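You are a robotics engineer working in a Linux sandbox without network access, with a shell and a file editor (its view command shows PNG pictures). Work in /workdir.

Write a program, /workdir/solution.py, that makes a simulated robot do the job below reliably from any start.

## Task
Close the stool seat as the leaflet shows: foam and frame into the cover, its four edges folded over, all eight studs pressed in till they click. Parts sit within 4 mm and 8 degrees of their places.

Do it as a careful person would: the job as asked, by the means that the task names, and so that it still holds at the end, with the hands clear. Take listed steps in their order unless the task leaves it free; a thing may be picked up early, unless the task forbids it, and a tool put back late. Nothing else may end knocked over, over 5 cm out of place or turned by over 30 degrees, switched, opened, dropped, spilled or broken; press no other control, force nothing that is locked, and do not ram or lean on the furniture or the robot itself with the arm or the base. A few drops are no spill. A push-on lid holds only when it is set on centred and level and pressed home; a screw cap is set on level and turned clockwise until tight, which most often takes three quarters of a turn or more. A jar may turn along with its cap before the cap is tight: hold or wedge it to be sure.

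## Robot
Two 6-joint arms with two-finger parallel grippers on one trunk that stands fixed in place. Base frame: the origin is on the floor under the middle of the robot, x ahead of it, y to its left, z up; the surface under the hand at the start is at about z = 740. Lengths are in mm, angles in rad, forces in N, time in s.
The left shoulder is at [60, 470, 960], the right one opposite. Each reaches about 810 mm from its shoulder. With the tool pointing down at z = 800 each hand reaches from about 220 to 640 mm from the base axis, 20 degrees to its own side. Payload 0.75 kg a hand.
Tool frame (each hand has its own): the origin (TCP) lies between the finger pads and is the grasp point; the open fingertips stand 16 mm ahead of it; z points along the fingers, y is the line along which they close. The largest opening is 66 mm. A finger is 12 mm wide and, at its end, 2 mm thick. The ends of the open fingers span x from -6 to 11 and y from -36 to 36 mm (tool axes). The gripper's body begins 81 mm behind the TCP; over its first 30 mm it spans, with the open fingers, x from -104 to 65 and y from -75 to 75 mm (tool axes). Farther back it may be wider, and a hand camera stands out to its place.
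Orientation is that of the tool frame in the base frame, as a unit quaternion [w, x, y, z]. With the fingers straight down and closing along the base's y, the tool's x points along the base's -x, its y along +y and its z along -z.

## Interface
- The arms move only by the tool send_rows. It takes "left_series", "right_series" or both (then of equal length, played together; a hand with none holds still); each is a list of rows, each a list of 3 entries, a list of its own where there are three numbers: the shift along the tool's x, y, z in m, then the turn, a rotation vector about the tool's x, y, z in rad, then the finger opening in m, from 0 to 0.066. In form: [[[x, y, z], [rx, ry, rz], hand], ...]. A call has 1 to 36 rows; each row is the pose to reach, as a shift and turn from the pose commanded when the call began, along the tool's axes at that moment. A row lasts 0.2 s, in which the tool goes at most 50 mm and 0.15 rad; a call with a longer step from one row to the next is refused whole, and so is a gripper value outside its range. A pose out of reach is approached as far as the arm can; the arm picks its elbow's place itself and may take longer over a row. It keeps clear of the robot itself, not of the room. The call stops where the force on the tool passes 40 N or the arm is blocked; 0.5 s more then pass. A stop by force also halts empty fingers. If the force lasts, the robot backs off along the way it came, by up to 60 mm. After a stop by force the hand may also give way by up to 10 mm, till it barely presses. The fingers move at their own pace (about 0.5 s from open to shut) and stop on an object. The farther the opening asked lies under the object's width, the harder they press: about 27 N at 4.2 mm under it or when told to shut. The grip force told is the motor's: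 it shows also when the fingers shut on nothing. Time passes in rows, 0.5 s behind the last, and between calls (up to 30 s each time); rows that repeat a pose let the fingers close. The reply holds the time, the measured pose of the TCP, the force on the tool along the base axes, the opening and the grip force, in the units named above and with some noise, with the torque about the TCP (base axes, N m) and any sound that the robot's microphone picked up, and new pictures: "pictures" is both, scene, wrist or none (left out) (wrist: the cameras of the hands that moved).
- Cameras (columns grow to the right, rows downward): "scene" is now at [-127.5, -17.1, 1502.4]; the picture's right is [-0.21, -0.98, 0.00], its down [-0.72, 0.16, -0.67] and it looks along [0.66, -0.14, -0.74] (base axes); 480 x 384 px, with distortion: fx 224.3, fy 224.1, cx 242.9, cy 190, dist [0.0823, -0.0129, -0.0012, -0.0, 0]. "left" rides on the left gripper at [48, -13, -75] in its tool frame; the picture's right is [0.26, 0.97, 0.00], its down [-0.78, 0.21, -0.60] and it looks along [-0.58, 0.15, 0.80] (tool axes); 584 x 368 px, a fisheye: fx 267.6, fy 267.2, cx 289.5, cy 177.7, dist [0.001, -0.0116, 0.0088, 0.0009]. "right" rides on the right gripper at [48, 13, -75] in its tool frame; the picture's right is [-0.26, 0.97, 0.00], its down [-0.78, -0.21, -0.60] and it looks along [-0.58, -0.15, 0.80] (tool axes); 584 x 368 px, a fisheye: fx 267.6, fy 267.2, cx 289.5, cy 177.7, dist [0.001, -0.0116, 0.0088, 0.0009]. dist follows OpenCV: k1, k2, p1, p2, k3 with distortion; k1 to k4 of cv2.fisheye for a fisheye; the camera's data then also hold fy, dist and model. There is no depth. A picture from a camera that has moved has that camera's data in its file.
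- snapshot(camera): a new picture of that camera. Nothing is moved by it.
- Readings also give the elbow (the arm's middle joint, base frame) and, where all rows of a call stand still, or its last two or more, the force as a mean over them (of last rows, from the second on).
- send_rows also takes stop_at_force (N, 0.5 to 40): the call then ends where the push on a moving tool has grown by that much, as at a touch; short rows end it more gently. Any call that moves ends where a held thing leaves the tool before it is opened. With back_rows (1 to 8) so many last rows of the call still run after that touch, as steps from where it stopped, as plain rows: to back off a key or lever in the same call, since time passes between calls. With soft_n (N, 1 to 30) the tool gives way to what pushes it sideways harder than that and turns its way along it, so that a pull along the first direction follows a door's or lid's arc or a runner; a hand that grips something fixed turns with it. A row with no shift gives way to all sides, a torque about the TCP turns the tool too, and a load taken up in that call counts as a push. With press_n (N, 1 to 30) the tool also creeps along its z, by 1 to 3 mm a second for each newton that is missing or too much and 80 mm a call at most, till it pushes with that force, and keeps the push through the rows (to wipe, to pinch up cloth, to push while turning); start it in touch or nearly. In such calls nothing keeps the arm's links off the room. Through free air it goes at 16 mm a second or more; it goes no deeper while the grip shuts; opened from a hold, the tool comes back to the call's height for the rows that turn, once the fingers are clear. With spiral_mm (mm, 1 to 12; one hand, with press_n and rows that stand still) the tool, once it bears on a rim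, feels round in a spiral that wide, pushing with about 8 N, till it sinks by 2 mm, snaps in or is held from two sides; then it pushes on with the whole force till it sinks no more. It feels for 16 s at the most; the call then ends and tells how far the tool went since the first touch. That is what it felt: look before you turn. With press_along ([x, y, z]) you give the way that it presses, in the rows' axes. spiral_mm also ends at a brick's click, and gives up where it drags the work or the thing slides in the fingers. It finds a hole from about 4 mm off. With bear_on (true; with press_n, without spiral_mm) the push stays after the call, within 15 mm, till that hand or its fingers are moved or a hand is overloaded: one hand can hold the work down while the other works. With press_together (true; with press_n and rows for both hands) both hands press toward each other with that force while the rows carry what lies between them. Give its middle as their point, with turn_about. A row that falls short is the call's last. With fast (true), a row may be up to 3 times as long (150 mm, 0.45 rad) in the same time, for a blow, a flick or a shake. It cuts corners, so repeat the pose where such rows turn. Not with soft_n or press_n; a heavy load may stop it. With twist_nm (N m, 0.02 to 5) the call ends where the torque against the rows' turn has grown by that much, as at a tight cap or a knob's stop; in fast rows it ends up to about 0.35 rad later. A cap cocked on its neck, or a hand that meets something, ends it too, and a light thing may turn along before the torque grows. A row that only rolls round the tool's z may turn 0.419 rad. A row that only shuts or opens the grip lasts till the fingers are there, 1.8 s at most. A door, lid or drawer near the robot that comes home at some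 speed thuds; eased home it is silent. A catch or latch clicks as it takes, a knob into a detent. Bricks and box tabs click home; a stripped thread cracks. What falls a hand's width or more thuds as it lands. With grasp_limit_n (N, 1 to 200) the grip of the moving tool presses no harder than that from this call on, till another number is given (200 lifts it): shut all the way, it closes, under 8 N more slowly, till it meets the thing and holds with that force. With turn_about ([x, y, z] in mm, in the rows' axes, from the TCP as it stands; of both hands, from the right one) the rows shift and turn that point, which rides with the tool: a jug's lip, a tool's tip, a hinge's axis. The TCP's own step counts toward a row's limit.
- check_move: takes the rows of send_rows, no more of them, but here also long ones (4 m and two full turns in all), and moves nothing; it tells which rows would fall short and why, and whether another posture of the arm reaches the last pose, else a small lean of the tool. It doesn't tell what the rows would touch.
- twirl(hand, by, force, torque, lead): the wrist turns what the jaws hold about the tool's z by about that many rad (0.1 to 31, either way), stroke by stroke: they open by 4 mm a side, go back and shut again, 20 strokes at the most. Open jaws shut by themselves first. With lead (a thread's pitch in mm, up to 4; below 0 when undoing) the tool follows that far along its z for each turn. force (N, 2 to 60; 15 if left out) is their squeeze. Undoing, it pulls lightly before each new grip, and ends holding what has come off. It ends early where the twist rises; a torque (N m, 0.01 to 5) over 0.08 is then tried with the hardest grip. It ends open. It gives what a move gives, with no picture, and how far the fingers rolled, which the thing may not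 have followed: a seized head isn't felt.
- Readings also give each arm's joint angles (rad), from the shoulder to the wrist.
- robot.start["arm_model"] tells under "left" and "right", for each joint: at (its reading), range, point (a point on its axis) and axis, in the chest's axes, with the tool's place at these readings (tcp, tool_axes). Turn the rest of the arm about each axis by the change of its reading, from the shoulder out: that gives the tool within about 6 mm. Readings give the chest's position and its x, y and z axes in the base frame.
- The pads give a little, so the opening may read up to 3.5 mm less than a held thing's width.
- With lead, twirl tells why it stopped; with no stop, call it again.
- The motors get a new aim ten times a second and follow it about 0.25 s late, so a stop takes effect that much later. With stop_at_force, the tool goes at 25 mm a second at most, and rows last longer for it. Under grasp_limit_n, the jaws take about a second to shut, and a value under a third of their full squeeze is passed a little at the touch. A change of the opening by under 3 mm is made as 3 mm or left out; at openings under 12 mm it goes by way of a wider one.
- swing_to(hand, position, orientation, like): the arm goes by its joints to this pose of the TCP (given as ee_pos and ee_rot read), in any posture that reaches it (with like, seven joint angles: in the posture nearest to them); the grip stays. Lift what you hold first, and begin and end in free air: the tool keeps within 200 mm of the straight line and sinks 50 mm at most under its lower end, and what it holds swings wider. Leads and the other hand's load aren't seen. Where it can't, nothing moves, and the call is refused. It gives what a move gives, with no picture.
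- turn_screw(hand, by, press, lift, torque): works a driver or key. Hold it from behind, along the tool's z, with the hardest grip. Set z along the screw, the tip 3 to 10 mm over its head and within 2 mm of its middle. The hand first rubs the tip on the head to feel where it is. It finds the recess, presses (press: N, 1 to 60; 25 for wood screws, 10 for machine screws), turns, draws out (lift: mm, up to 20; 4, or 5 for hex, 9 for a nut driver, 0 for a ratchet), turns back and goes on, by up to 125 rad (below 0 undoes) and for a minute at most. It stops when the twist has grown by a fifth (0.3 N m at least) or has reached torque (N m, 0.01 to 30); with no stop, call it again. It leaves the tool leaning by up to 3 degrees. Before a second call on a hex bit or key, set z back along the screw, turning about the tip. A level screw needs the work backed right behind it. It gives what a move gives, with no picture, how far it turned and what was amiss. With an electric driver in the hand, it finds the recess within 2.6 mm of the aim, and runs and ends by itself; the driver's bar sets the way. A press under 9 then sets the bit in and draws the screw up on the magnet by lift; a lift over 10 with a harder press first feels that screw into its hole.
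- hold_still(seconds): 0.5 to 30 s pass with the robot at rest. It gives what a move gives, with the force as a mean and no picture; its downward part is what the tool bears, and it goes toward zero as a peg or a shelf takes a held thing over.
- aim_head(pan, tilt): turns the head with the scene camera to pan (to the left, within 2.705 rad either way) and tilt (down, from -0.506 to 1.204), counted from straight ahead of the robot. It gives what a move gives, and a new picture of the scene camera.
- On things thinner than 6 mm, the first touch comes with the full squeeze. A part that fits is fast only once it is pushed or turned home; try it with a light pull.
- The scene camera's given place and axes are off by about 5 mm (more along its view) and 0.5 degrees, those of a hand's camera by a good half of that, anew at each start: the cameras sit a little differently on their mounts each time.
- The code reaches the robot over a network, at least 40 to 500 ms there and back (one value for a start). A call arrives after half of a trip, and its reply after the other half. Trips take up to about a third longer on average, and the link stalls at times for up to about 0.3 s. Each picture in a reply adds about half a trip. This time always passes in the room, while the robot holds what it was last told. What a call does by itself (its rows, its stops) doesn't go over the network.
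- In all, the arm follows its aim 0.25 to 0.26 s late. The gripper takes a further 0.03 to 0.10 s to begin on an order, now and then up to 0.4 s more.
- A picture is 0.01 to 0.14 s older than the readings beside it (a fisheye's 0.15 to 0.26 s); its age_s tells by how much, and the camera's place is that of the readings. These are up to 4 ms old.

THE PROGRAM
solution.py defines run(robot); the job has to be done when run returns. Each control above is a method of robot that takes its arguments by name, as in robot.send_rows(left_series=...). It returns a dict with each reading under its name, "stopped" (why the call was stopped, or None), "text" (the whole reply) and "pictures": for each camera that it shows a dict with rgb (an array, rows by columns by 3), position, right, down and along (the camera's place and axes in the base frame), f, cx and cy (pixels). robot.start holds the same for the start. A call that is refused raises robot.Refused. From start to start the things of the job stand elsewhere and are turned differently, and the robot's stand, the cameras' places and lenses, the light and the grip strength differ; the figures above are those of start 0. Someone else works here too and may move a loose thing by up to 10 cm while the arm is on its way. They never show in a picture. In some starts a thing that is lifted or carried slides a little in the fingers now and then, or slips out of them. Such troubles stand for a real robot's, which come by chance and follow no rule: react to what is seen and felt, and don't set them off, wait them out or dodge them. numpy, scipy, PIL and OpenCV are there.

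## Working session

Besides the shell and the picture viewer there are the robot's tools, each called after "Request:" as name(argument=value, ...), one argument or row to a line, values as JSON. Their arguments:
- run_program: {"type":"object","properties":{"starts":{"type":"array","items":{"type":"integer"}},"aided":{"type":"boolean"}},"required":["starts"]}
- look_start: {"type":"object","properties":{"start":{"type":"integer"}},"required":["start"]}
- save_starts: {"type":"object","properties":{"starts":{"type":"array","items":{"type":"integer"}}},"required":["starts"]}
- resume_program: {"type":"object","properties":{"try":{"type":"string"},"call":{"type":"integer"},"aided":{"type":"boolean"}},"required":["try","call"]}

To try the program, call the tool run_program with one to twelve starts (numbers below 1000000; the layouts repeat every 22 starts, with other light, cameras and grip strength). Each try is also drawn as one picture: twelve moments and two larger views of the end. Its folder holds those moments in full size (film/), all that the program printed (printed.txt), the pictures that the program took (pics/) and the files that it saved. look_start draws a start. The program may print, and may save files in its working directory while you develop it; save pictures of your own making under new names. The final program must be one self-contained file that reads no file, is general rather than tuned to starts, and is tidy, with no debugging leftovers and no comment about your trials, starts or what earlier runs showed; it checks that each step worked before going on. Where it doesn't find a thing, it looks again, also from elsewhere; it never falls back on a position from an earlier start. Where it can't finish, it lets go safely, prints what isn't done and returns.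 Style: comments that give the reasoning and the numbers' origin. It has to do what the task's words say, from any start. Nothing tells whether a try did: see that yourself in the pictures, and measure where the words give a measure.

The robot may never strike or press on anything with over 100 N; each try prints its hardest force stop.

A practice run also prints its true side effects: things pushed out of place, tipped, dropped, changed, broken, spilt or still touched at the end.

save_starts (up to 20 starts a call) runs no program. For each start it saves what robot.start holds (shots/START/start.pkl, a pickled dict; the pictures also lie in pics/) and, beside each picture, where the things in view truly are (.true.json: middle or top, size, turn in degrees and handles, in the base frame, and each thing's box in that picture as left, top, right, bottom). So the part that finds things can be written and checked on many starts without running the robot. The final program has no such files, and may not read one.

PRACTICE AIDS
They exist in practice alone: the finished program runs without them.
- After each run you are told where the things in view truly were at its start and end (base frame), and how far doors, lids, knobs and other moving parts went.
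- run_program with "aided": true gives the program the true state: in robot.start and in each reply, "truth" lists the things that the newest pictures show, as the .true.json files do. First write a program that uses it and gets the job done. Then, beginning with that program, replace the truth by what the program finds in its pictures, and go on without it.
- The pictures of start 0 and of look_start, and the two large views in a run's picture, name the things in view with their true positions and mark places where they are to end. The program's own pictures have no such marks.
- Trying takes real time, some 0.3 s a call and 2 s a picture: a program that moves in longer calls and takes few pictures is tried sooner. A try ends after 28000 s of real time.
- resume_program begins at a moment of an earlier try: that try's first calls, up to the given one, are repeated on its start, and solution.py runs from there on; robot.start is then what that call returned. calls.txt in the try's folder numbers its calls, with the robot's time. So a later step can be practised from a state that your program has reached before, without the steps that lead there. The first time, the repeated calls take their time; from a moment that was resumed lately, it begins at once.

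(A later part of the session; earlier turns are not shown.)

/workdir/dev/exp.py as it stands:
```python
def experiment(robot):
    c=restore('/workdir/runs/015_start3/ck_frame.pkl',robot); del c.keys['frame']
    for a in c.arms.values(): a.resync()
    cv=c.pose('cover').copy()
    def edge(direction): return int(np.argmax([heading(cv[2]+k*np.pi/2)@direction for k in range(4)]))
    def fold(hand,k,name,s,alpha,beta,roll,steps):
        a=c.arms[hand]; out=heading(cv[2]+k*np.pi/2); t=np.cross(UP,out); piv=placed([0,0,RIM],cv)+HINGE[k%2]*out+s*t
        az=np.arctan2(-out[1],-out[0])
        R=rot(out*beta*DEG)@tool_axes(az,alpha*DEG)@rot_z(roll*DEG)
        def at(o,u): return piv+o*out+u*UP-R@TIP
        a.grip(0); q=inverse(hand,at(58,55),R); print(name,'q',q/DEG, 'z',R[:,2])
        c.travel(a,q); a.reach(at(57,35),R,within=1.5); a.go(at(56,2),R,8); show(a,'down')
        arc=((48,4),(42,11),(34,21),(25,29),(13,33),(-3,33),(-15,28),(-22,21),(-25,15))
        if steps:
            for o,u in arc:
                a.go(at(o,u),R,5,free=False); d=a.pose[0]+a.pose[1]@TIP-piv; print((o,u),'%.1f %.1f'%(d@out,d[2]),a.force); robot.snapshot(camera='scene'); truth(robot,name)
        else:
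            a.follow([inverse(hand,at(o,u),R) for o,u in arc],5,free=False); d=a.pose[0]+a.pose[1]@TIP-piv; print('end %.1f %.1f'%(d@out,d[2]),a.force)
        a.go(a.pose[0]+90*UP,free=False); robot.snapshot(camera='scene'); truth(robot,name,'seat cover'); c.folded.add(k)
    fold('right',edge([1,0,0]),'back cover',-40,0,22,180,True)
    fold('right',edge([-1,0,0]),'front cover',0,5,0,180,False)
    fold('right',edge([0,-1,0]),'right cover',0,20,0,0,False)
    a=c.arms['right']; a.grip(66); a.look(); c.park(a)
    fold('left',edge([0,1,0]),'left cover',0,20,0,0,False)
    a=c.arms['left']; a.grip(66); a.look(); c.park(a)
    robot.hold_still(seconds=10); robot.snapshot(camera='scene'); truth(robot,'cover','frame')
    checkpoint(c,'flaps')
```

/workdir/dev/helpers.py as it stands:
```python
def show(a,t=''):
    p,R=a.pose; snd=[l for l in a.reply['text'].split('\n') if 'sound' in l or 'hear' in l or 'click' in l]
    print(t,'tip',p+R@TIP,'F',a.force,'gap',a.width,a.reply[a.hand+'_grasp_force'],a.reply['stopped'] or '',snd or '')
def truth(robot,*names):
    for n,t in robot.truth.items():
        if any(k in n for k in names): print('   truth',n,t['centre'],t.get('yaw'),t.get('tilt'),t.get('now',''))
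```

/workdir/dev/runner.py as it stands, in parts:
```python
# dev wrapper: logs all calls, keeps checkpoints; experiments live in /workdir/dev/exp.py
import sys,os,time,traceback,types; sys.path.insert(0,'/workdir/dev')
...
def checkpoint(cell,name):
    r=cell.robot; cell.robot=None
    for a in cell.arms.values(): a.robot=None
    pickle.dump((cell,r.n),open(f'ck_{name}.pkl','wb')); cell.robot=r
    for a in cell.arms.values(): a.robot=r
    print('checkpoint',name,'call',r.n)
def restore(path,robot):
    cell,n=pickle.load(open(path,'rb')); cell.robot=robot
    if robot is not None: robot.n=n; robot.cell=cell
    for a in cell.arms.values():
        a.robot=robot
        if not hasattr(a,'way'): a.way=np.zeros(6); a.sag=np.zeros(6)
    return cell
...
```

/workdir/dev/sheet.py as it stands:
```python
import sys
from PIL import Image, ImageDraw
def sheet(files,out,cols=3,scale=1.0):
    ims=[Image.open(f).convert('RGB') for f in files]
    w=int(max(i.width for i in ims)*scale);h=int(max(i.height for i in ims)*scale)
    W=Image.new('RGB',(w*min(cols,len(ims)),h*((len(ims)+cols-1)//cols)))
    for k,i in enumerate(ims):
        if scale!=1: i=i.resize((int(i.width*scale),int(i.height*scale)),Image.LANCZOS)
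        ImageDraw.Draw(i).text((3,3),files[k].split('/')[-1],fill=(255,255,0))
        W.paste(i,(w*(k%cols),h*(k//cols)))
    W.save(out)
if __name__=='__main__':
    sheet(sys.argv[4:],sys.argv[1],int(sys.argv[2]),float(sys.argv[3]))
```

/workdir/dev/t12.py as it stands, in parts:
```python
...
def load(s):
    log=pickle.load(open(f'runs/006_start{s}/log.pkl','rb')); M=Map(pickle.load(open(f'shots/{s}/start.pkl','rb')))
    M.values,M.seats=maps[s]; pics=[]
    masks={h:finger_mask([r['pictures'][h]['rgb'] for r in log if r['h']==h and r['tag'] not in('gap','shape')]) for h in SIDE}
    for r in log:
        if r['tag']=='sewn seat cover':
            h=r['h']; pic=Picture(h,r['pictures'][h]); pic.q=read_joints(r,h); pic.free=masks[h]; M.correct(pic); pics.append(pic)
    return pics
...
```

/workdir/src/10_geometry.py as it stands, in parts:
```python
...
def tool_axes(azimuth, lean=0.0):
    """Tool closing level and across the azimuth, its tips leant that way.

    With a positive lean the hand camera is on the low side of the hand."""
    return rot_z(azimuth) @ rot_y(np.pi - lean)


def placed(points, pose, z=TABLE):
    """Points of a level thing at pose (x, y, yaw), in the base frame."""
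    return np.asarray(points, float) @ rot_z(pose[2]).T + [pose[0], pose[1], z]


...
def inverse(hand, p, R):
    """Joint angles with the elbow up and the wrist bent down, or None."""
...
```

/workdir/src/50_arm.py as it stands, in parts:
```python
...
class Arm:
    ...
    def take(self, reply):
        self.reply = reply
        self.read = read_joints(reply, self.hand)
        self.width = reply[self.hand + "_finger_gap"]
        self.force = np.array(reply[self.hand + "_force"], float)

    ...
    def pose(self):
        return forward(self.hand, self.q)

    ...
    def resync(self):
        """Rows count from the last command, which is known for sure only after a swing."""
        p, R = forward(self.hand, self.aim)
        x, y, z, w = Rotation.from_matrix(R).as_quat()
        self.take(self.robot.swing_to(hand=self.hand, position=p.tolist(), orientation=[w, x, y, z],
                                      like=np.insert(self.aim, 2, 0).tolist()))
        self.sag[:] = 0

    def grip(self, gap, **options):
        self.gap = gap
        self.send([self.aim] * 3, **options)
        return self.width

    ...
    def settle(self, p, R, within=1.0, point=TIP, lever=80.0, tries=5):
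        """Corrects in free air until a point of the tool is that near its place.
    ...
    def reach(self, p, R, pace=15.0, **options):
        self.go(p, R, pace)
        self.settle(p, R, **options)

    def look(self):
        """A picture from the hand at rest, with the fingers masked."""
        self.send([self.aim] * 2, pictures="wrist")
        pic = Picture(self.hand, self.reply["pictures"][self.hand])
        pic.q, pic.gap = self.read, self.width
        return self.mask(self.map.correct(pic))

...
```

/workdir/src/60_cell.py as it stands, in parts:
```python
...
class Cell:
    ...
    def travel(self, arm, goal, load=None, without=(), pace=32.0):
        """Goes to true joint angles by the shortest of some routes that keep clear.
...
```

Request:
resume_program(
  try="015_start3",
  call=143,
  aided=true,
)

```text
start 3: the program ran to its end; ended at 360 s after 58 calls; force stops 0; side effects: none; picture: runs/016_start3/film.png
truly, at the start (base frame, mm): sewn seat cover middle [394.0, -57.0, 764.0], turned -101.0 degrees; cored foam cushion middle [360.0, 262.0, 760.0], turned -4.0 degrees; webbed stool frame middle [344.0, -415.0, 750.0], turned -2.0 degrees; seat stud middle [689.0, 220.0, 754.0], turned -39.0 degrees; seat stud middle [613.0, 215.0, 754.0], turned -160.0 degrees; seat stud middle [614.0, 292.0, 754.0], turned -133.0 degrees; seat stud middle [554.0, 158.0, 754.0], turned -42.0 degrees; seat stud middle [692.0, -342.0, 754.0], turned 0.0 degrees; seat stud middle [621.0, -356.0, 754.0], turned -108.0 degrees; seat stud middle [606.0, -290.0, 754.0], turned -31.0 degrees; right cover edge middle [365.0, -215.0, 790.0], turned to 132.0 degrees (shut 0.0, open 140.0); notched rail middle [418.0, 785.0,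 764.0], turned -90.0 degrees; front cover edge middle [251.0, -30.0, 790.0], turned to 132.0 degrees (shut 0.0, open 140.0); back cover edge middle [537.0, -84.0, 790.0], turned to 132.0 degrees (shut 0.0, open 140.0); long cleat middle [353.0, 872.0, 746.0], turned -90.0 degrees; stud block middle [546.0, -360.0, 752.0], turned -90.0 degrees
truly, at the end (base frame, mm): sewn seat cover middle [397.0, -50.0, 764.0], turned -102.0 degrees; cored foam cushion middle [398.0, -48.0, 764.0], turned 78.0 degrees; webbed stool frame middle [396.0, -48.0, 794.0], turned -102.0 degrees; seat stud middle [689.0, 220.0, 754.0], turned -39.0 degrees; seat stud middle [613.0, 215.0, 754.0], turned -160.0 degrees; seat stud middle [614.0, 292.0, 754.0], turned -133.0 degrees; seat stud middle [554.0, 158.0, 754.0], turned -42.0 degrees; seat stud middle [580.0, -8.0, 754.0], turned -102.0 degrees; seat stud middle [692.0, -342.0, 754.0], turned 0.0 degrees; seat stud middle [621.0, -356.0, 754.0], turned -108.0 degrees; seat stud middle [606.0, -290.0, 754.0], turned -31.0 degrees; right cover edge middle [365.0, -207.0, 787.0], turned to 140.0 degrees (shut 0.0, open 140.0); stud block middle [546.0, -360.0, 752.0], turned -90.0 degrees; stud block middle [546.0, 300.0, 752.0], turned -90.0 degrees; left cover edge middle [422.0, 76.0, 803.0], turned to -0.0 degrees (shut 0.0, open 140.0); notched rail middle [418.0, 785.0, 764.0], turned -90.0 degrees
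truly, parts that move: right cover edge turns from 0 (shut) to 140 (open) degrees: 132 at the start, 132 to 140 on the way, 140 at the end; front cover edge turns from 0 (shut) to 140 (open) degrees: 132 at the start, -0 to 132.5 on the way, -0 at the end; back cover edge turns from 0 (shut) to 140 (open) degrees: 132 at the start, -0 to 132.3 on the way, -0 at the end; left cover edge turns from 0 (shut) to 140 (open) degrees: 132.1 at the start, -0 to 132.6 on the way, -0 at the end
back cover q [27.56 50.   52.17 18.95 65.04 32.09] z [ 0.07  0.37 -0.93]
down tip [ 567.49 -129.76  791.53] F [ 1.8 -0.2  3.6] gap 0.0 19.7  
(48, 4) 48.8 5.2 [17.3  8.6 -4. ]
   truth back cover edge [539.0, -77.0, 790.0] None None 131.7
(42, 11) 43.0 15.2 [17.4  8.1 -1.9]
   truth back cover edge [538.0, -77.0, 795.0] None None 116.2
(34, 21) 35.7 22.7 [16.6  7.4 -2.9]
   truth back cover edge [536.0, -76.0, 799.0] None None 102.8
(25, 29) 25.4 29.6 [16.   8.6 -2.1]
   truth back cover edge [533.0, -76.0, 804.0] None None 87.5
(13, 33) 15.1 33.4 [14.5  8.  -3.8]
   truth back cover edge [529.0, -75.0, 807.0] None None 71.0
(-3, 33) -2.3 34.5 [15.4  7.9 -3. ]
   truth back cover edge [520.0, -73.0, 809.0] None None 42.9
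(-15, 28) -14.8 28.8 [ 5.8  2.4 -5. ]
   truth back cover edge [512.0, -72.0, 807.0] None None 20.8
(-22, 21) -22.3 20.6 [11.3  8.1 -3.5]
   truth back cover edge [507.0, -71.0, 804.0] None None 2.3
(-25, 15) -23.2 18.8 [ 5.9 -0.4 13. ]
   truth back cover edge [507.0, -70.0, 803.0] None None -0.0
   truth sewn seat cover [396.0, -48.0, 764.0] -101.0 0 
   truth back cover edge [507.0, -70.0, 803.0] None None -0.0
front cover q [ 73.46  29.87  86.21  -5.56  63.52 -93.43] z [ 0.09 -0.02 -1.  ]
down tip [216.82 -22.41 791.15] F [0.1 1.8 3.6] gap 0.0 19.7  
end -21.6 20.6 [-7.8 -8.6 11.5]
   truth sewn seat cover [396.0, -48.0, 764.0] -101.0 0 
   truth front cover edge [286.0, -26.0, 803.0] None None -0.0
right cover q [ 27.29   7.82 124.35  25.91  38.12 -71.23] z [ 0.06  0.34 -0.94]
down tip [ 359.38 -250.88  792.45] F [ 1.9 -0.1  4. ] gap 0.0 20.1  
end -25.0 15.2 [-7.8 -7.7  8.3]
   truth sewn seat cover [396.0, -48.0, 764.0] -101.0 0 
   truth right cover edge [365.0, -205.0, 787.0] None None 140.0
left cover q [ 34.13  30.12  88.1   22.34  55.63 -78.25] z [-0.06 -0.34 -0.94]
down tip [431.65 136.58 791.4 ] F [0.9 0.3 3.3] gap 0.0 19.9  
end -20.3 22.1 [-12.7  16.3  11.8]
   truth sewn seat cover [397.0, -50.0, 764.0] -102.0 0 
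   truth left cover edge [422.0, 76.0, 803.0] None None -0.0
   truth sewn seat cover [397.0, -50.0, 764.0] -102.0 0 
   truth webbed stool frame [396.0, -48.0, 794.0] -102.0 0 
   truth right cover edge [365.0, -207.0, 787.0] None None 140.0
   truth front cover edge [286.0, -27.0, 803.0] None None -0.0
   truth back cover edge [507.0, -72.0, 803.0] None None -0.0
   truth left cover edge [422.0, 76.0, 803.0] None None -0.0
checkpoint flaps call 176
calls 176 real 138 s
```

```bash
cd /workdir; sed -n '112,124p' runs/015_start3/calls.txt | cut -c1-150; python3 - <<'EOF'
import re
s=open('dev/exp.py').read()
s=s.replace("arc=((48,4),(42,11),(34,21),(25,29),(13,33),(-3,33),(-15,28),(-22,21),(-25,15))","arc=((47,1),(41,9),(33,20),(24,28),(13,32),(-3,32),(-15,27),(-22,20),(-25,15))").replace("22,180,True","22,180,False").replace("at(56,2)","at(57,0)")
open('dev/exp.py','w').write(s)
EOF
```

```text
112 204.9 s send_rows
113 205.1 s snapshot
114 206.3 s send_rows
115 208.9 s send_rows
116 210.3 s send_rows
117 211.3 s send_rows
118 211.4 s snapshot
119 213.1 s send_rows
120 220.9 s send_rows
121 221.7 s send_rows
122 223.7 s send_rows
123 224.7 s send_rows
124 225.6 s send_rows
```

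Request:
resume_program(
  try="015_start3",
  call=118,
  aided=true,
)

```text
start 3: the program ran to its end; ended at 316 s after 42 calls; force stops 0; side effects: none; picture: runs/017_start3/film.png
truly, at the start (base frame, mm): sewn seat cover middle [394.0, -57.0, 764.0], turned -101.0 degrees; cored foam cushion middle [360.0, 262.0, 760.0], turned -4.0 degrees; webbed stool frame middle [344.0, -415.0, 750.0], turned -2.0 degrees; seat stud middle [689.0, 220.0, 754.0], turned -39.0 degrees; seat stud middle [613.0, 215.0, 754.0], turned -160.0 degrees; seat stud middle [614.0, 292.0, 754.0], turned -133.0 degrees; seat stud middle [554.0, 158.0, 754.0], turned -42.0 degrees; seat stud middle [692.0, -342.0, 754.0], turned 0.0 degrees; seat stud middle [621.0, -356.0, 754.0], turned -108.0 degrees; seat stud middle [606.0, -290.0, 754.0], turned -31.0 degrees; right cover edge middle [365.0, -215.0, 790.0], turned to 132.0 degrees (shut 0.0, open 140.0); notched rail middle [418.0, 785.0, 764.0], turned -90.0 degrees; front cover edge middle [251.0, -30.0, 790.0], turned to 132.0 degrees (shut 0.0, open 140.0); back cover edge middle [537.0, -84.0, 790.0], turned to 132.0 degrees (shut 0.0, open 140.0); long cleat middle [353.0, 872.0, 746.0], turned -90.0 degrees; stud block middle [546.0, -360.0, 752.0], turned -90.0 degrees
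truly, at the end (base frame, mm): sewn seat cover middle [395.0, -57.0, 764.0], turned -101.0 degrees; cored foam cushion middle [396.0, -55.0, 764.0], turned 79.0 degrees; webbed stool frame middle [395.0, -56.0, 794.0], turned -101.0 degrees; seat stud middle [689.0, 220.0, 754.0], turned -39.0 degrees; seat stud middle [613.0, 215.0, 754.0], turned -160.0 degrees; seat stud middle [614.0, 292.0, 754.0], turned -133.0 degrees; seat stud middle [554.0, 158.0, 754.0], turned -42.0 degrees; seat stud middle [580.0, -8.0, 754.0], turned -102.0 degrees; seat stud middle [692.0, -342.0, 754.0], turned 0.0 degrees; seat stud middle [621.0, -356.0, 754.0], turned -108.0 degrees; seat stud middle [606.0, -290.0, 754.0], turned -31.0 degrees; right cover edge middle [371.0, -183.0, 803.0], turned to -0.0 degrees (shut 0.0, open 140.0); stud block middle [546.0, -360.0, 752.0], turned -90.0 degrees; stud block middle [546.0, 300.0, 752.0], turned -90.0 degrees; notched rail middle [418.0, 785.0, 764.0], turned -90.0 degrees; left cover edge middle [419.0, 68.0, 803.0], turned to -0.0 degrees (shut 0.0, open 140.0)
truly, parts that move: right cover edge turns from 0 (shut) to 140 (open) degrees: 132 at the start, -0 to 132.2 on the way, -0 at the end; front cover edge turns from 0 (shut) to 140 (open) degrees: 132 at the start, -0 to 132.2 on the way, -0 at the end; back cover edge turns from 0 (shut) to 140 (open) degrees: 132 at the start, -0 to 132.1 on the way, -0 at the end; left cover edge turns from 0 (shut) to 140 (open) degrees: 132.1 at the start, -0 to 132.3 on the way, -0 at the end
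back cover q [27.56 50.   52.17 18.95 65.04 32.09] z [ 0.07  0.37 -0.93]
down tip [ 566.65 -130.18  785.71] F [-7.4 -3.7  3.1] gap 0.0 19.4  
end -22.9 18.9 [ 4.6  1.7 10. ]
   truth sewn seat cover [395.0, -57.0, 764.0] -101.0 0 
   truth back cover edge [506.0, -79.0, 803.0] None None -0.0
front cover q [ 73.46  29.87  86.21  -5.56  63.52 -93.43] z [ 0.09 -0.02 -1.  ]
down tip [218.9  -22.5  789.21] F [0.6 0.9 3.2] gap 0.0 19.3  
end -21.9 20.8 [-8.6 -9.  10.1]
   truth sewn seat cover [395.0, -57.0, 764.0] -101.0 0 
   truth front cover edge [284.0, -36.0, 803.0] None None -0.0
right cover q [ 27.29   7.82 124.35  25.91  38.12 -71.23] z [ 0.06  0.34 -0.94]
down tip [ 358.87 -251.37  789.19] F [1.6 1.3 5.1] gap 0.0 20.0  
end -22.3 21.2 [-11.1 -14.9  17.9]
   truth sewn seat cover [395.0, -57.0, 764.0] -101.0 0 
   truth right cover edge [371.0, -183.0, 803.0] None None -0.0
left cover q [ 34.13  30.12  88.1   22.34  55.63 -78.25] z [-0.06 -0.34 -0.94]
down tip [434.19 138.02 788.92] F [ 3.6 -1.8  3.8] gap 0.0 19.3  
end -22.3 22.2 [-12.5  15.9  11.6]
   truth sewn seat cover [395.0, -57.0, 764.0] -101.0 0 
   truth left cover edge [419.0, 68.0, 803.0] None None -0.0
   truth sewn seat cover [395.0, -57.0, 764.0] -101.0 0 
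   truth webbed stool frame [395.0, -56.0, 794.0] -101.0 0 
   truth front cover edge [285.0, -36.0, 803.0] None None -0.0
   truth right cover edge [371.0, -183.0, 803.0] None None -0.0
   truth left cover edge [419.0, 68.0, 803.0] None None -0.0
   truth back cover edge [506.0, -79.0, 803.0] None None -0.0
checkpoint flaps call 160
calls 160 real 80 s
```

```bash
cd /workdir; ls runs/017_start3/pics/*.png; python3 dev/sheet.py view/a.png 2 1.3 $(ls runs/017_start3/pics/*right.png runs/017_start3/pics/*left.png | tail -2) $(ls runs/017_start3/pics/*scene.png | tail -1)
```

```text
runs/017_start3/pics/148_scene.png
runs/017_start3/pics/158_scene.png
runs/017_start3/pics/167_scene.png
runs/017_start3/pics/176_scene.png
runs/017_start3/pics/178_right.png
runs/017_start3/pics/188_scene.png
runs/017_start3/pics/190_left.png
runs/017_start3/pics/195_scene.png
```

View /workdir/view/a.png

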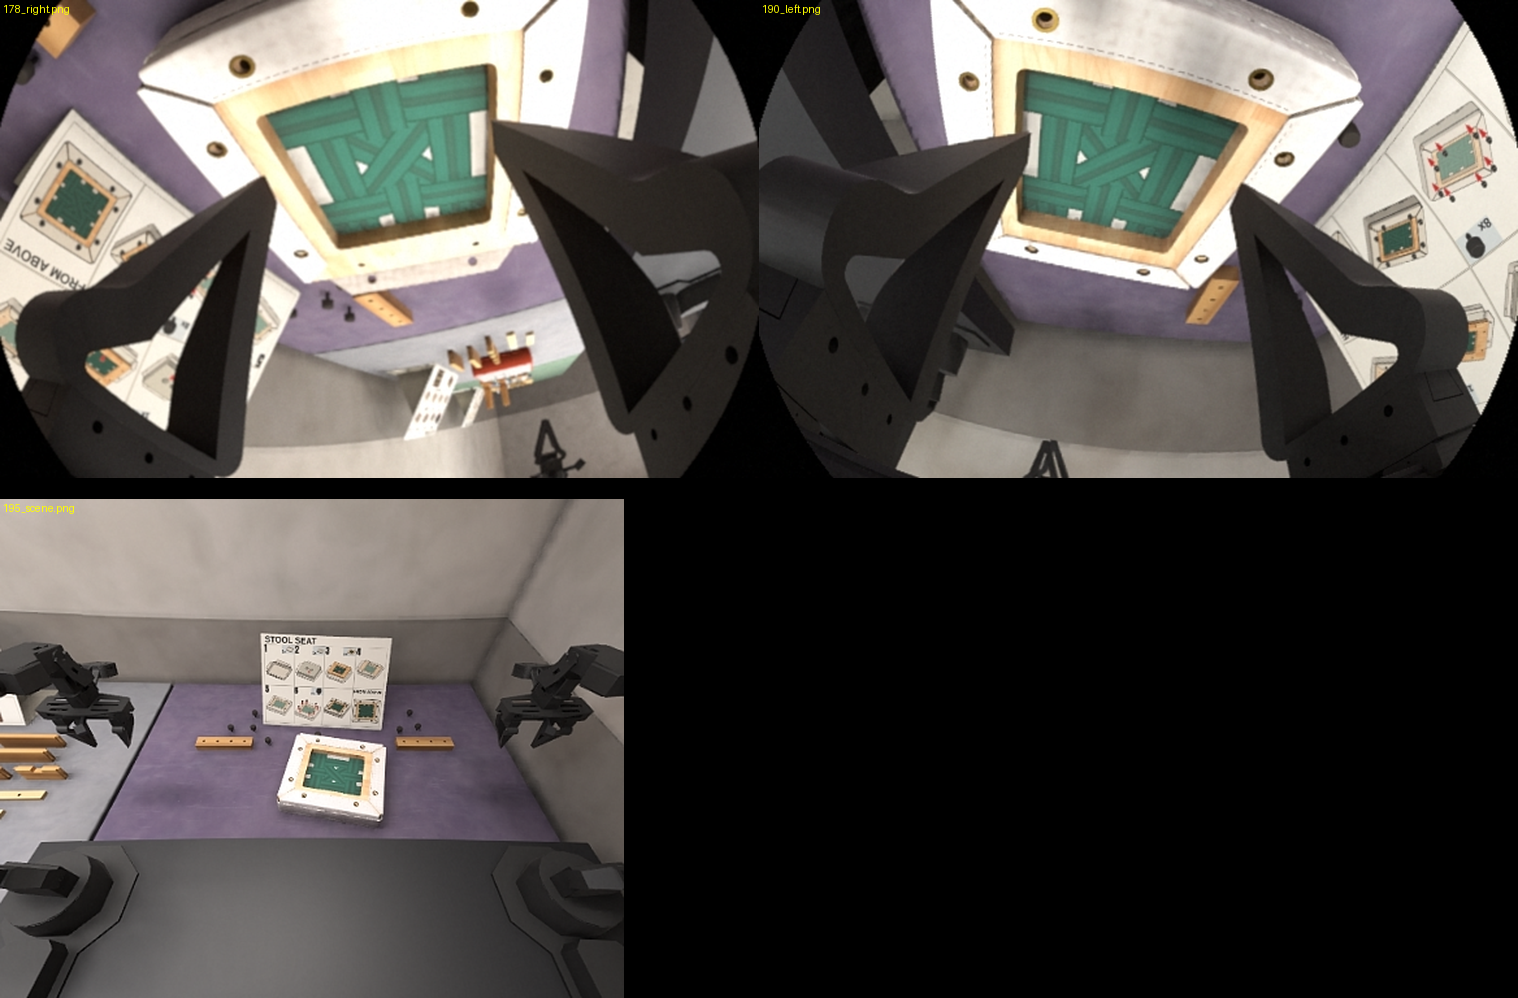

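```bash
cd /workdir; cat > dev/exp.py <<'EOF'
def experiment(robot):
    c=restore('/workdir/runs/017_start3/ck_flaps.pkl',robot)
    for a in c.arms.values(): a.resync()
    cv=c.pose('cover').copy(); a=c.arms['right']
    s=np.array([607.,-289,762]); az=np.arctan2(s[1]+470,s[0]-60); R=tool_axes(az,30*DEG); G=np.array([3,0,12.])
    a.grip(40); p=s-R@G
    c.travel(a,inverse('right',p-70*R[:,2],R)); a.look()
    a.reach(p-28*R[:,2],R); a.look()
    a.go(p,R,5); a.settle(p,R); show(a,'at'); a.look()
    a.grip(0); show(a,'held'); a.look()
    a.go(p+70*UP,R); a.look(); 
    holes=placed(HOLES,cv,805); h=holes[np.argmin(holes[:,1]-0.2*holes[:,0])]; print('hole',h)
    az=np.arctan2(h[1]+470,h[0]-60); R=tool_axes(az,30*DEG); p=h+22*UP-R@G
    c.travel(a,inverse('right',p+40*UP,R)); a.look()
    a.reach(p+15*UP,R,6); a.look()
    a.reach(p+4*UP,R,4); show(a,'over'); a.look()
    checkpoint(c,'over')
    down=R.T@-UP
    r=robot.send_rows(right_series=[[[0,0,0],[0,0,0],0.0]]*10,press_n=20,spiral_mm=4,press_along=down.tolist(),pictures='wrist'); print(r['text']); print({k:v for k,v in r.items() if k not in('text','pictures','truth')})
    a.take(r); show(a,'after'); print([t for t in r['truth'] if t['name']=='seat stud'])
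    r=robot.send_rows(right_series=[[[0,0,0],[0,0,0],0.0]]*3,pictures='wrist'); a.take(r); show(a,'still'); print(r['text'])
    r=robot.send_rows(right_series=[[[0,0,0],[0,0,0],0.04]]*3,pictures='wrist'); a.take(r); show(a,'open')
    r=robot.send_rows(right_series=[[[0,0,-0.02],[0,0,0],0.04],[[0,0,-0.04],[0,0,0],0.04],[[0,0,-0.04],[0,0,0],0.04]],pictures='wrist'); a.take(r); show(a,'back'); print([t for t in r['truth'] if t['name']=='seat stud'])
EOF
```

```text
(no output)
```

Request:
resume_program(
  try="017_start3",
  call=160,
  aided=true,
)

```text
start 3: the program ran to its end; ended at 371 s after 26 calls; force stops 0; side effects: none; picture: runs/018_start3/film.png
truly, at the start (base frame, mm): sewn seat cover middle [394.0, -57.0, 764.0], turned -101.0 degrees; cored foam cushion middle [360.0, 262.0, 760.0], turned -4.0 degrees; webbed stool frame middle [344.0, -415.0, 750.0], turned -2.0 degrees; seat stud middle [689.0, 220.0, 754.0], turned -39.0 degrees; seat stud middle [613.0, 215.0, 754.0], turned -160.0 degrees; seat stud middle [614.0, 292.0, 754.0], turned -133.0 degrees; seat stud middle [554.0, 158.0, 754.0], turned -42.0 degrees; seat stud middle [692.0, -342.0, 754.0], turned 0.0 degrees; seat stud middle [621.0, -356.0, 754.0], turned -108.0 degrees; seat stud middle [606.0, -290.0, 754.0], turned -31.0 degrees; right cover edge middle [365.0, -215.0, 790.0], turned to 132.0 degrees (shut 0.0, open 140.0); notched rail middle [418.0, 785.0, 764.0], turned -90.0 degrees; front cover edge middle [251.0, -30.0, 790.0], turned to 132.0 degrees (shut 0.0, open 140.0); back cover edge middle [537.0, -84.0, 790.0], turned to 132.0 degrees (shut 0.0, open 140.0); long cleat middle [353.0, 872.0, 746.0], turned -90.0 degrees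; stud block middle [546.0, -360.0, 752.0], turned -90.0 degrees
truly, at the end (base frame, mm): sewn seat cover middle [396.0, -58.0, 764.0], turned -101.0 degrees; cored foam cushion middle [397.0, -56.0, 764.0], turned 78.0 degrees; webbed stool frame middle [395.0, -57.0, 794.0], turned -101.0 degrees; seat stud middle [689.0, 220.0, 754.0], turned -39.0 degrees; seat stud middle [613.0, 215.0, 754.0], turned -160.0 degrees; seat stud middle [614.0, 292.0, 754.0], turned -133.0 degrees; seat stud middle [554.0, 158.0, 754.0], turned -42.0 degrees; seat stud middle [692.0, -342.0, 754.0], turned 0.0 degrees; seat stud middle [621.0, -356.0, 754.0], turned -108.0 degrees; seat stud middle [428.0, -183.0, 807.0], turned -15.0 degrees; right cover edge middle [370.0, -184.0, 803.0], turned to -0.0 degrees (shut 0.0, open 140.0); back cover edge middle [506.0, -81.0, 803.0], turned to -0.0 degrees (shut 0.0, open 140.0); front cover edge middle [285.0, -36.0, 803.0], turned to -0.0 degrees (shut 0.0, open 140.0); stud block middle [546.0, -360.0, 752.0], turned -90.0 degrees; left cover edge middle [421.0, 67.0, 803.0], turned to -0.0 degrees (shut 0.0, open 140.0); leaflet middle [729.0, -29.0, 873.0], turned -94.0 degrees
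truly, parts that move: right cover edge turns from 0 (shut) to 140 (open) degrees: 132 at the start, -0 to 132.2 on the way, -0 at the end; front cover edge turns from 0 (shut) to 140 (open) degrees: 132 at the start, -0 to 132.2 on the way, -0 at the end; back cover edge turns from 0 (shut) to 140 (open) degrees: 132 at the start, -0 to 132.1 on the way, -0 at the end; left cover edge turns from 0 (shut) to 140 (open) degrees: 132.1 at the start, -0 to 132.3 on the way, -0 at the end
eat stud', 'centre': [692.0, -342.0, 754.0], 'size': [20.0, 20.0, 28.0], 'yaw': 0.0, 'tilt': 0, 'foot_top_z': [740.0, 768.0]}, {'name': 'seat stud', 'centre': [621.0, -356.0, 754.0], 'size': [20.0, 20.0, 28.0], 'yaw': -108.0, 'tilt': 0, 'foot_top_z': [740.0, 768.0]}, {'name': 'seat stud', 'centre': [428.0, -183.0, 806.0], 'size': [20.0, 20.0, 28.0], 'yaw': -13.0, 'tilt': 1, 'foot_top_z': [792.0, 820.0]}]
still tip [ 431.82 -182.82  811.12] F [ 4.  -1.8 12.7] gap 18.5 24.7  
time_s: 366.8
left_ee_pos: [321.3, 438.9, 1011.1]
left_ee_rot: [-0.014, -0.026, 0.999, -0.022]
left_force: [0.3, 0.0, 0.2]
left_mean force: [1.22, -0.26, -0.37]
left_wrist_torque: [-0.01, -0.04, 0.0]
left_finger_gap: 65.6
left_grasp_force: 0.0
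left_joint angles: [0.084, -0.284, 0.0, 2.037, 0.047, 1.414, 0.129]
left_elbow: [32.9, 471.9, 1265.0]
right_ee_pos: [427.2, -191.5, 826.8]
right_ee_rot: [0.258, -0.315, 0.909, 0.084]
right_force: [4.0, -1.8, 12.7]
right_mean force: [4.08, -2.01, 12.51]
right_wrist_torque: [-0.25, 0.02, 0.0]
right_finger_gap: 18.5
right_grasp_force: 24.7
right_joint angles: [0.649, 0.347, 0.0, 2.072, -0.01, 0.173, -0.009]
right_elbow: [186.0, -374.1, 1222.0]
right joints allow a turn about the tool's z of: [3.142, -3.142]
chest position: [0.1, 0.0, 959.9]
chest axes: [[1.0, 0.0, 0.0001], [0.0, 1.0, 0.0], [-0.0001, 0.0, 1.0]]
head pan, tilt: [0.0, 0.848]
open tip [ 432.45 -183.42  811.26] F [2.3 1.3 0.8] gap 40.5 0.0  
back tip [ 405.97 -196.07  823.6 ] F [ 7.6  6.2 -5.2] gap 40.5 0.0  
[{'name': 'seat stud', 'centre': [689.0, 220.0, 754.0], 'size': [20.0, 20.0, 28.0], 'yaw': -39.0, 'tilt': 0, 'foot_top_z': [740.0, 768.0]}, {'name': 'seat stud', 'centre': [613.0, 215.0, 754.0], 'size': [20.0, 20.0, 28.0], 'yaw': -160.0, 'tilt': 0, 'foot_top_z': [740.0, 768.0]}, {'name': 'seat stud', 'centre': [614.0, 292.0, 754.0], 'size': [20.0, 20.0, 28.0], 'yaw': -133.0, 'tilt': 0, 'foot_top_z': [740.0, 768.0]}, {'name': 'seat stud', 'centre': [554.0, 158.0, 754.0], 'size': [20.0, 20.0, 28.0], 'yaw': -42.0, 'tilt': 0, 'foot_top_z': [740.0, 768.0]}, {'name': 'seat stud', 'centre': [692.0, -342.0, 754.0], 'size': [20.0, 20.0, 28.0], 'yaw': 0.0, 'tilt': 0, 'foot_top_z': [740.0, 768.0]}, {'name': 'seat stud', 'centre': [621.0, -356.0, 754.0], 'size': [20.0, 20.0, 28.0], 'yaw': -108.0, 'tilt': 0, 'foot_top_z': [740.0, 768.0]}, {'name': 'seat stud', 'centre': [428.0, -183.0, 807.0], 'size': [20.0, 20.0, 28.0], 'yaw': -15.0, 'tilt': 0, 'foot_top_z': [793.0, 821.0]}]
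calls 186 real 55 s
```

```bash
cd /workdir; cut -c1-700 runs/018_start3/printed.txt | head -50; python3 dev/sheet.py view/a.png 3 1.0 $(ls runs/018_start3/pics/*right.png | tail -12)
```

```text
at tip [ 609.15 -288.74  758.52] F [-11.3  -3.5   2.8] gap 39.8 0.1  
held tip [ 609.5  -288.72  758.63] F [-9.5 -3.7  3.5] gap 18.4 24.7  
hole [ 431.56 -182.69  805.  ]
over tip [ 433.46 -181.19  827.34] F [1.2 1.3 4. ] gap 18.4 25.0  
checkpoint over call 182
time_s: 365.5
left_ee_pos: [321.3, 438.9, 1011.1]
left_ee_rot: [-0.014, -0.026, 0.999, -0.022]
left_force: [2.1, 0.6, -0.2]
left_mean force: [1.8, -0.21, -0.35]
left_wrist_torque: [0.01, 0.01, 0.03]
left_finger_gap: 65.6
left_grasp_force: 0.0
left_joint angles: [0.084, -0.284, 0.0, 2.037, 0.047, 1.414, 0.129]
left_elbow: [32.9, 471.9, 1265.0]
right_ee_pos: [427.3, -191.6, 826.8]
right_ee_rot: [0.258, -0.316, 0.909, 0.083]
right_force: [4.9, -1.6, 12.4]
right_mean force: [2.31, -1.32, 11.33]
right_wrist_torque: [-0.34, 0.05, -0.03]
right_finger_gap: 18.5
right_grasp_force: 25.1
right_joint angles: [0.649, 0.347, 0.0, 2.072, -0.012, 0.173, -0.007]
right_elbow: [186.0, -374.1, 1222.0]
right joints allow a turn about the tool's z of: [3.142, -3.142]
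the right tool went since the first touch: [-2.6, -1.9, -0.1]
chest position: [0.2, 0.0, 959.9]
chest axes: [[1.0, 0.0, 0.0], [0.0, 1.0, 0.0], [0.0, 0.0, 1.0]]
head pan, tilt: [0.0, 0.848]
{'stopped': None, 'time_s': 365.5, 'left_ee_pos': [321.3, 438.9, 1011.1], 'left_ee_rot': [-0.014, -0.026, 0.999, -0.022], 'left_force': [2.1, 0.6, -0.2], 'left_mean force': [1.8, -0.21, -0.35], 'left_wrist_torque': [0.01, 0.01, 0.03], 'left_finger_gap': 65.6, 'left_grasp_force': 0.0, 'left_joint angles': [0.084, -0.284, 0.0, 2.037, 0.047, 1.414, 0.129], 'left_elbow': [32.9, 471.9, 1265.0], 'right_ee_pos': [427.3, -191.6, 826.8], 'right_ee_rot': [0.258, -0.316, 0.909, 0.083], 'right_force': [4.9, -1.6, 12.4], 'right_mean force': [2.31, -1.32, 11.33], 'right_wrist_torque': [-0.34, 0.05, -0.03], 'right_finger_gap': 18.5, 'right_grasp_force': 25.1, 'right_joint angles': [0.649, 0.347, 0.0, 2.072
after tip [ 431.93 -182.92  811.12] F [ 4.9 -1.6 12.4] gap 18.5 25.1  
[{'name': 'seat stud', 'centre': [689.0, 220.0, 754.0], 'size': [20.0, 20.0, 28.0], 'yaw': -39.0, 'tilt': 0, 'foot_top_z': [740.0, 768.0]}, {'name': 'seat stud', 'centre': [613.0, 215.0, 754.0], 'size': [20.0, 20.0, 28.0], 'yaw': -160.0, 'tilt': 0, 'foot_top_z': [740.0, 768.0]}, {'name': 'seat stud', 'centre': [614.0, 292.0, 754.0], 'size': [20.0, 20.0, 28.0], 'yaw': -133.0, 'tilt': 0, 'foot_top_z': [740.0, 768.0]}, {'name': 'seat stud', 'centre': [554.0, 158.0, 754.0], 'size': [20.0, 20.0, 28.0], 'yaw': -42.0, 'tilt': 0, 'foot_top_z': [740.0, 768.0]}, {'name': 'seat stud', 'centre': [692.0, -342.0, 754.0], 'size': [20.0, 20.0, 28.0], 'yaw': 0.0, 'tilt': 0, 'foot_top_z': [740.0, 768.0]}, {'n
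still tip [ 431.82 -182.82  811.12] F [ 4.  -1.8 12.7] gap 18.5 24.7  
time_s: 366.8
left_ee_pos: [321.3, 438.9, 1011.1]
left_ee_rot: [-0.014, -0.026, 0.999, -0.022]
left_force: [0.3, 0.0, 0.2]
left_mean force: [1.22, -0.26, -0.37]
left_wrist_torque: [-0.01, -0.04, 0.0]
left_finger_gap: 65.6
left_grasp_force: 0.0
left_joint angles: [0.084, -0.284, 0.0, 2.037, 0.047, 1.414, 0.129]
left_elbow: [32.9, 471.9, 1265.0]
right_ee_pos: [427.2, -191.5, 826.8]
right_ee_rot: [0.258, -0.315, 0.909, 0.084]
right_force: [4.0, -1.8, 12.7]
right_mean force: [4.08, -2.01, 12.51]
right_wrist_torque: [-0.25, 0.02, 0.0]
right_finger_gap: 18.5
right_grasp_force: 24.7
```

View /workdir/view/a.png

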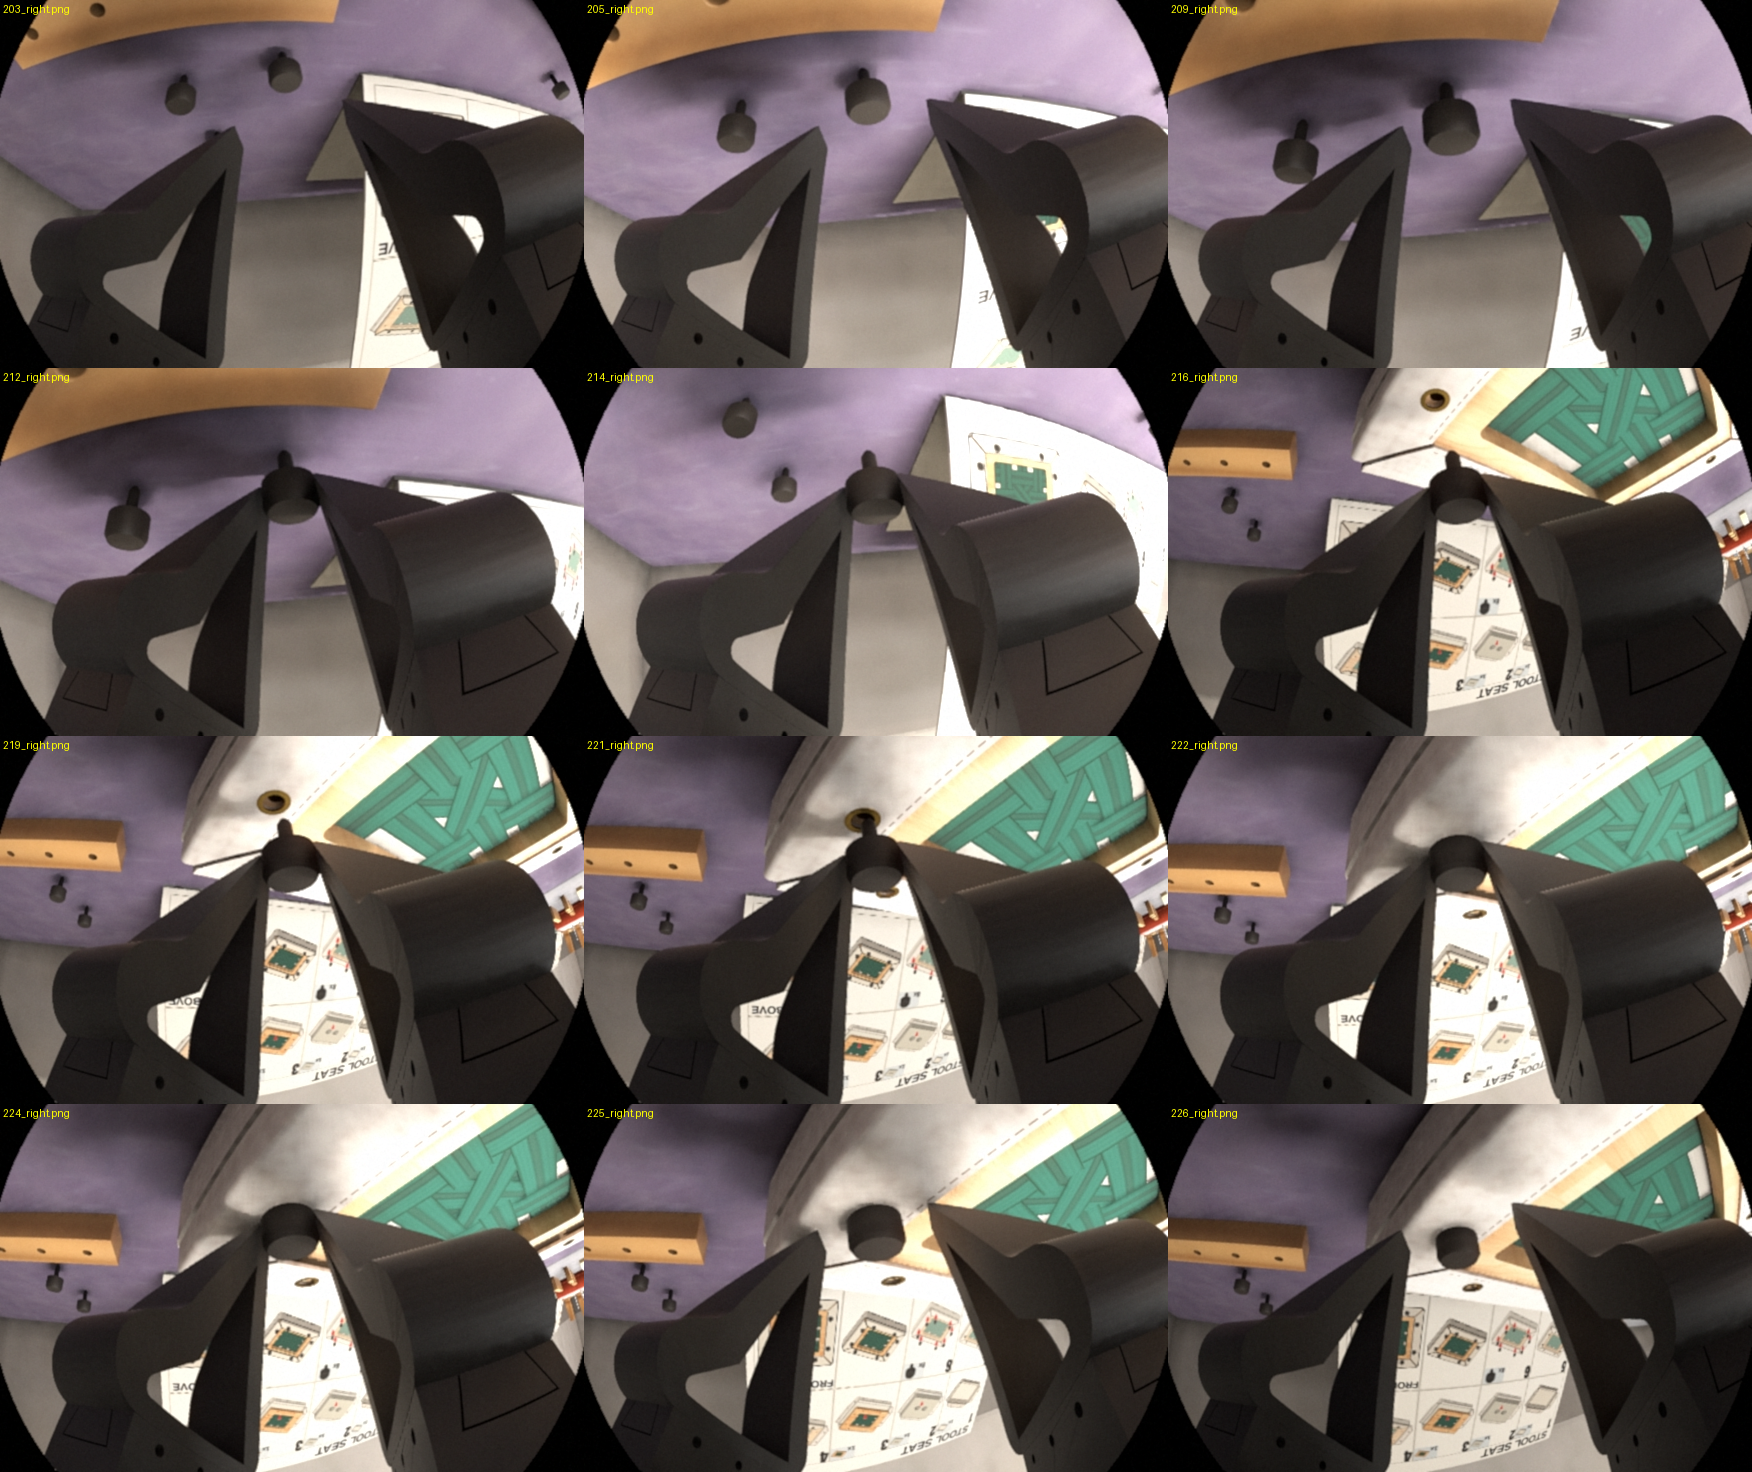

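```bash
cd /workdir; cat >> dev/helpers.py <<'EOF'
def extra(r):
    return {k:v for k,v in r.items() if k not in('text','pictures','truth','time_s','chest position','chest axes','head pan, tilt') and not k.startswith(('left_','right_')) and 'joints allow' not in k and v is not None}, [l for l in r['text'].split('\n') if not l.startswith(('left_','right_','chest','head pan','time_s')) and 'joints allow' not in l]
def studs(r,near=None,d=40):
    return [(t['centre'],t['tilt']) for t in r['truth'] if t['name']=='seat stud' and (near is None or np.linalg.norm(np.array(t['centre'][:2])-near[:2])<d)]
EOF
cat > dev/exp.py <<'EOF'
def experiment(robot):
    c=restore('/workdir/runs/018_start3/ck_over.pkl',robot)
    a=c.arms['right']; a.take(robot.start); a.aim=a.read.copy(); a.gap=40; a.resync()
    h=np.array([429.5,-182.5,821]); az=np.arctan2(h[1]+470,h[0]-60); R=tool_axes(az,0)
    a.go(a.pose[0]+40*UP); a.grip(0); a.go(h+20*UP-R@TIP,R); a.reach(h+6*UP-R@TIP,R,5)
    for z in (2,0,-2,-4,-6,-8,-10,-12,-14):
        ok=a.go(h+z*UP-R@TIP,R,3,free=False); show(a,z); print(extra(a.reply)); print(studs(robot.snapshot(camera='scene'),h))
        if not ok: break
    a.go(h+30*UP-R@TIP,R,10,free=False); print(studs(robot.snapshot(camera='scene'),h))
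EOF
```

```text
(no output)
```

Request:
resume_program(
  try="018_start3",
  call=186,
  aided=true,
)

```text
start 3: the program ran to its end; ended at 395 s after 26 calls; force stops 0; side effects: none; picture: runs/019_start3/film.png
truly, at the start (base frame, mm): sewn seat cover middle [394.0, -57.0, 764.0], turned -101.0 degrees; cored foam cushion middle [360.0, 262.0, 760.0], turned -4.0 degrees; webbed stool frame middle [344.0, -415.0, 750.0], turned -2.0 degrees; seat stud middle [689.0, 220.0, 754.0], turned -39.0 degrees; seat stud middle [613.0, 215.0, 754.0], turned -160.0 degrees; seat stud middle [614.0, 292.0, 754.0], turned -133.0 degrees; seat stud middle [554.0, 158.0, 754.0], turned -42.0 degrees; seat stud middle [692.0, -342.0, 754.0], turned 0.0 degrees; seat stud middle [621.0, -356.0, 754.0], turned -108.0 degrees; seat stud middle [606.0, -290.0, 754.0], turned -31.0 degrees; right cover edge middle [365.0, -215.0, 790.0], turned to 132.0 degrees (shut 0.0, open 140.0); notched rail middle [418.0, 785.0, 764.0], turned -90.0 degrees; front cover edge middle [251.0, -30.0, 790.0], turned to 132.0 degrees (shut 0.0, open 140.0); back cover edge middle [537.0, -84.0, 790.0], turned to 132.0 degrees (shut 0.0, open 140.0); long cleat middle [353.0, 872.0, 746.0], turned -90.0 degrees; stud block middle [546.0, -360.0, 752.0], turned -90.0 degrees
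truly, at the end (base frame, mm): sewn seat cover middle [396.0, -58.0, 764.0], turned -101.0 degrees; cored foam cushion middle [397.0, -56.0, 764.0], turned 79.0 degrees; webbed stool frame middle [396.0, -56.0, 794.0], turned -101.0 degrees; seat stud middle [689.0, 220.0, 754.0], turned -39.0 degrees; seat stud middle [613.0, 215.0, 754.0], turned -160.0 degrees; seat stud middle [614.0, 292.0, 754.0], turned -133.0 degrees; seat stud middle [554.0, 158.0, 754.0], turned -42.0 degrees; seat stud middle [621.0, -356.0, 754.0], turned -108.0 degrees; seat stud middle [429.0, -183.0, 807.0], turned -15.0 degrees; right cover edge middle [371.0, -183.0, 803.0], turned to -0.0 degrees (shut 0.0, open 140.0); back cover edge middle [507.0, -80.0, 803.0], turned to -0.0 degrees (shut 0.0, open 140.0); front cover edge middle [286.0, -35.0, 803.0], turned to -0.0 degrees (shut 0.0, open 140.0); stud block middle [546.0, -360.0, 752.0], turned -90.0 degrees; left cover edge middle [421.0, 68.0, 803.0], turned to -0.0 degrees (shut 0.0, open 140.0); leaflet middle [729.0, -29.0, 873.0], turned -94.0 degrees; stud block middle [546.0, 300.0, 752.0], turned -90.0 degrees
truly, parts that move: right cover edge turns from 0 (shut) to 140 (open) degrees: 132 at the start, -0 to 132 on the way, -0 at the end; front cover edge turns from 0 (shut) to 140 (open) degrees: 132 at the start, -0 to 132 on the way, -0 at the end; back cover edge turns from 0 (shut) to 140 (open) degrees: 132 at the start, -0 to 132 on the way, -0 at the end; left cover edge turns from 0 (shut) to 140 (open) degrees: -0 at the start, -0 to -0 on the way, -0 at the end
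2 tip [ 429.99 -182.59  822.35] F [1.  0.8 3.5] gap 0.0 17.3  
({}, [])
[([428.0, -183.0, 807.0], 0)]
0 tip [ 429.79 -182.73  821.15] F [3.  2.3 5.2] gap 0.0 17.5  
({}, [])
[([428.0, -183.0, 807.0], 0)]
-2 tip [ 429.7  -182.23  819.99] F [-0.7 -1.3  6.8] gap 0.0 17.4  
({}, [])
[([428.0, -183.0, 806.0], 0)]
-4 tip [ 429.91 -182.26  819.81] F [ 2.5  1.7 12.9] gap 0.0 17.4  
({}, [])
[([428.0, -183.0, 806.0], 0)]
-6 tip [ 430.16 -182.15  819.71] F [ 3.6  2.5 17.1] gap 0.0 17.2  
({}, [])
[([428.0, -183.0, 806.0], 0)]
-8 tip [ 430.57 -181.72  819.41] F [ 1.5  0.3 18.9] gap 0.0 17.7  
({}, [])
[([429.0, -182.0, 806.0], 0)]
-10 tip [ 430.76 -181.62  819.45] F [ 0.3 -0.2 19.5] gap 0.0 18.0  
({}, [])
[([429.0, -182.0, 806.0], 0)]
-12 tip [ 431.15 -181.56  819.53] F [-2.1 -1.7 21.8] gap 0.0 18.4  
({}, [])
[([429.0, -182.0, 806.0], 0)]
-14 tip [ 431.6  -181.27  819.52] F [-3.8 -3.7 23.3] gap 0.0 17.4  
({}, [])
[([430.0, -182.0, 806.0], 0)]
[([429.0, -183.0, 807.0], 0)]
calls 208 real 24 s
```

```bash
cd /workdir; python3 - <<'EOF'
import pickle,glob
for f in sorted(glob.glob('runs/*/log.pkl')):
    try: L=pickle.load(open(f,'rb'))
    except Exception as e: print(f,e); continue
    for e in L:
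        r=e['reply']
        ls=[l for l in r.get('text','').split('\n') if not l.startswith(('left_','right_','chest','head pan','time_s')) and 'joints allow' not in l and l]
        if ls and e['call']!='snapshot': print(f,e['n'],e['call'],[l[:150] for l in ls][:3])
EOF
cat runs/018_start3/calls.txt | tail -8
```

```text
179 344.0 s send_rows
180 345.0 s send_rows
181 346.3 s send_rows
182 347.3 s send_rows
183 365.5 s send_rows
184 366.8 s send_rows
185 369.5 s send_rows
186 370.7 s send_rowsTraceback (most recent call last):
  File "<stdin>", line 6, in <module>
KeyError: 'reply'
```

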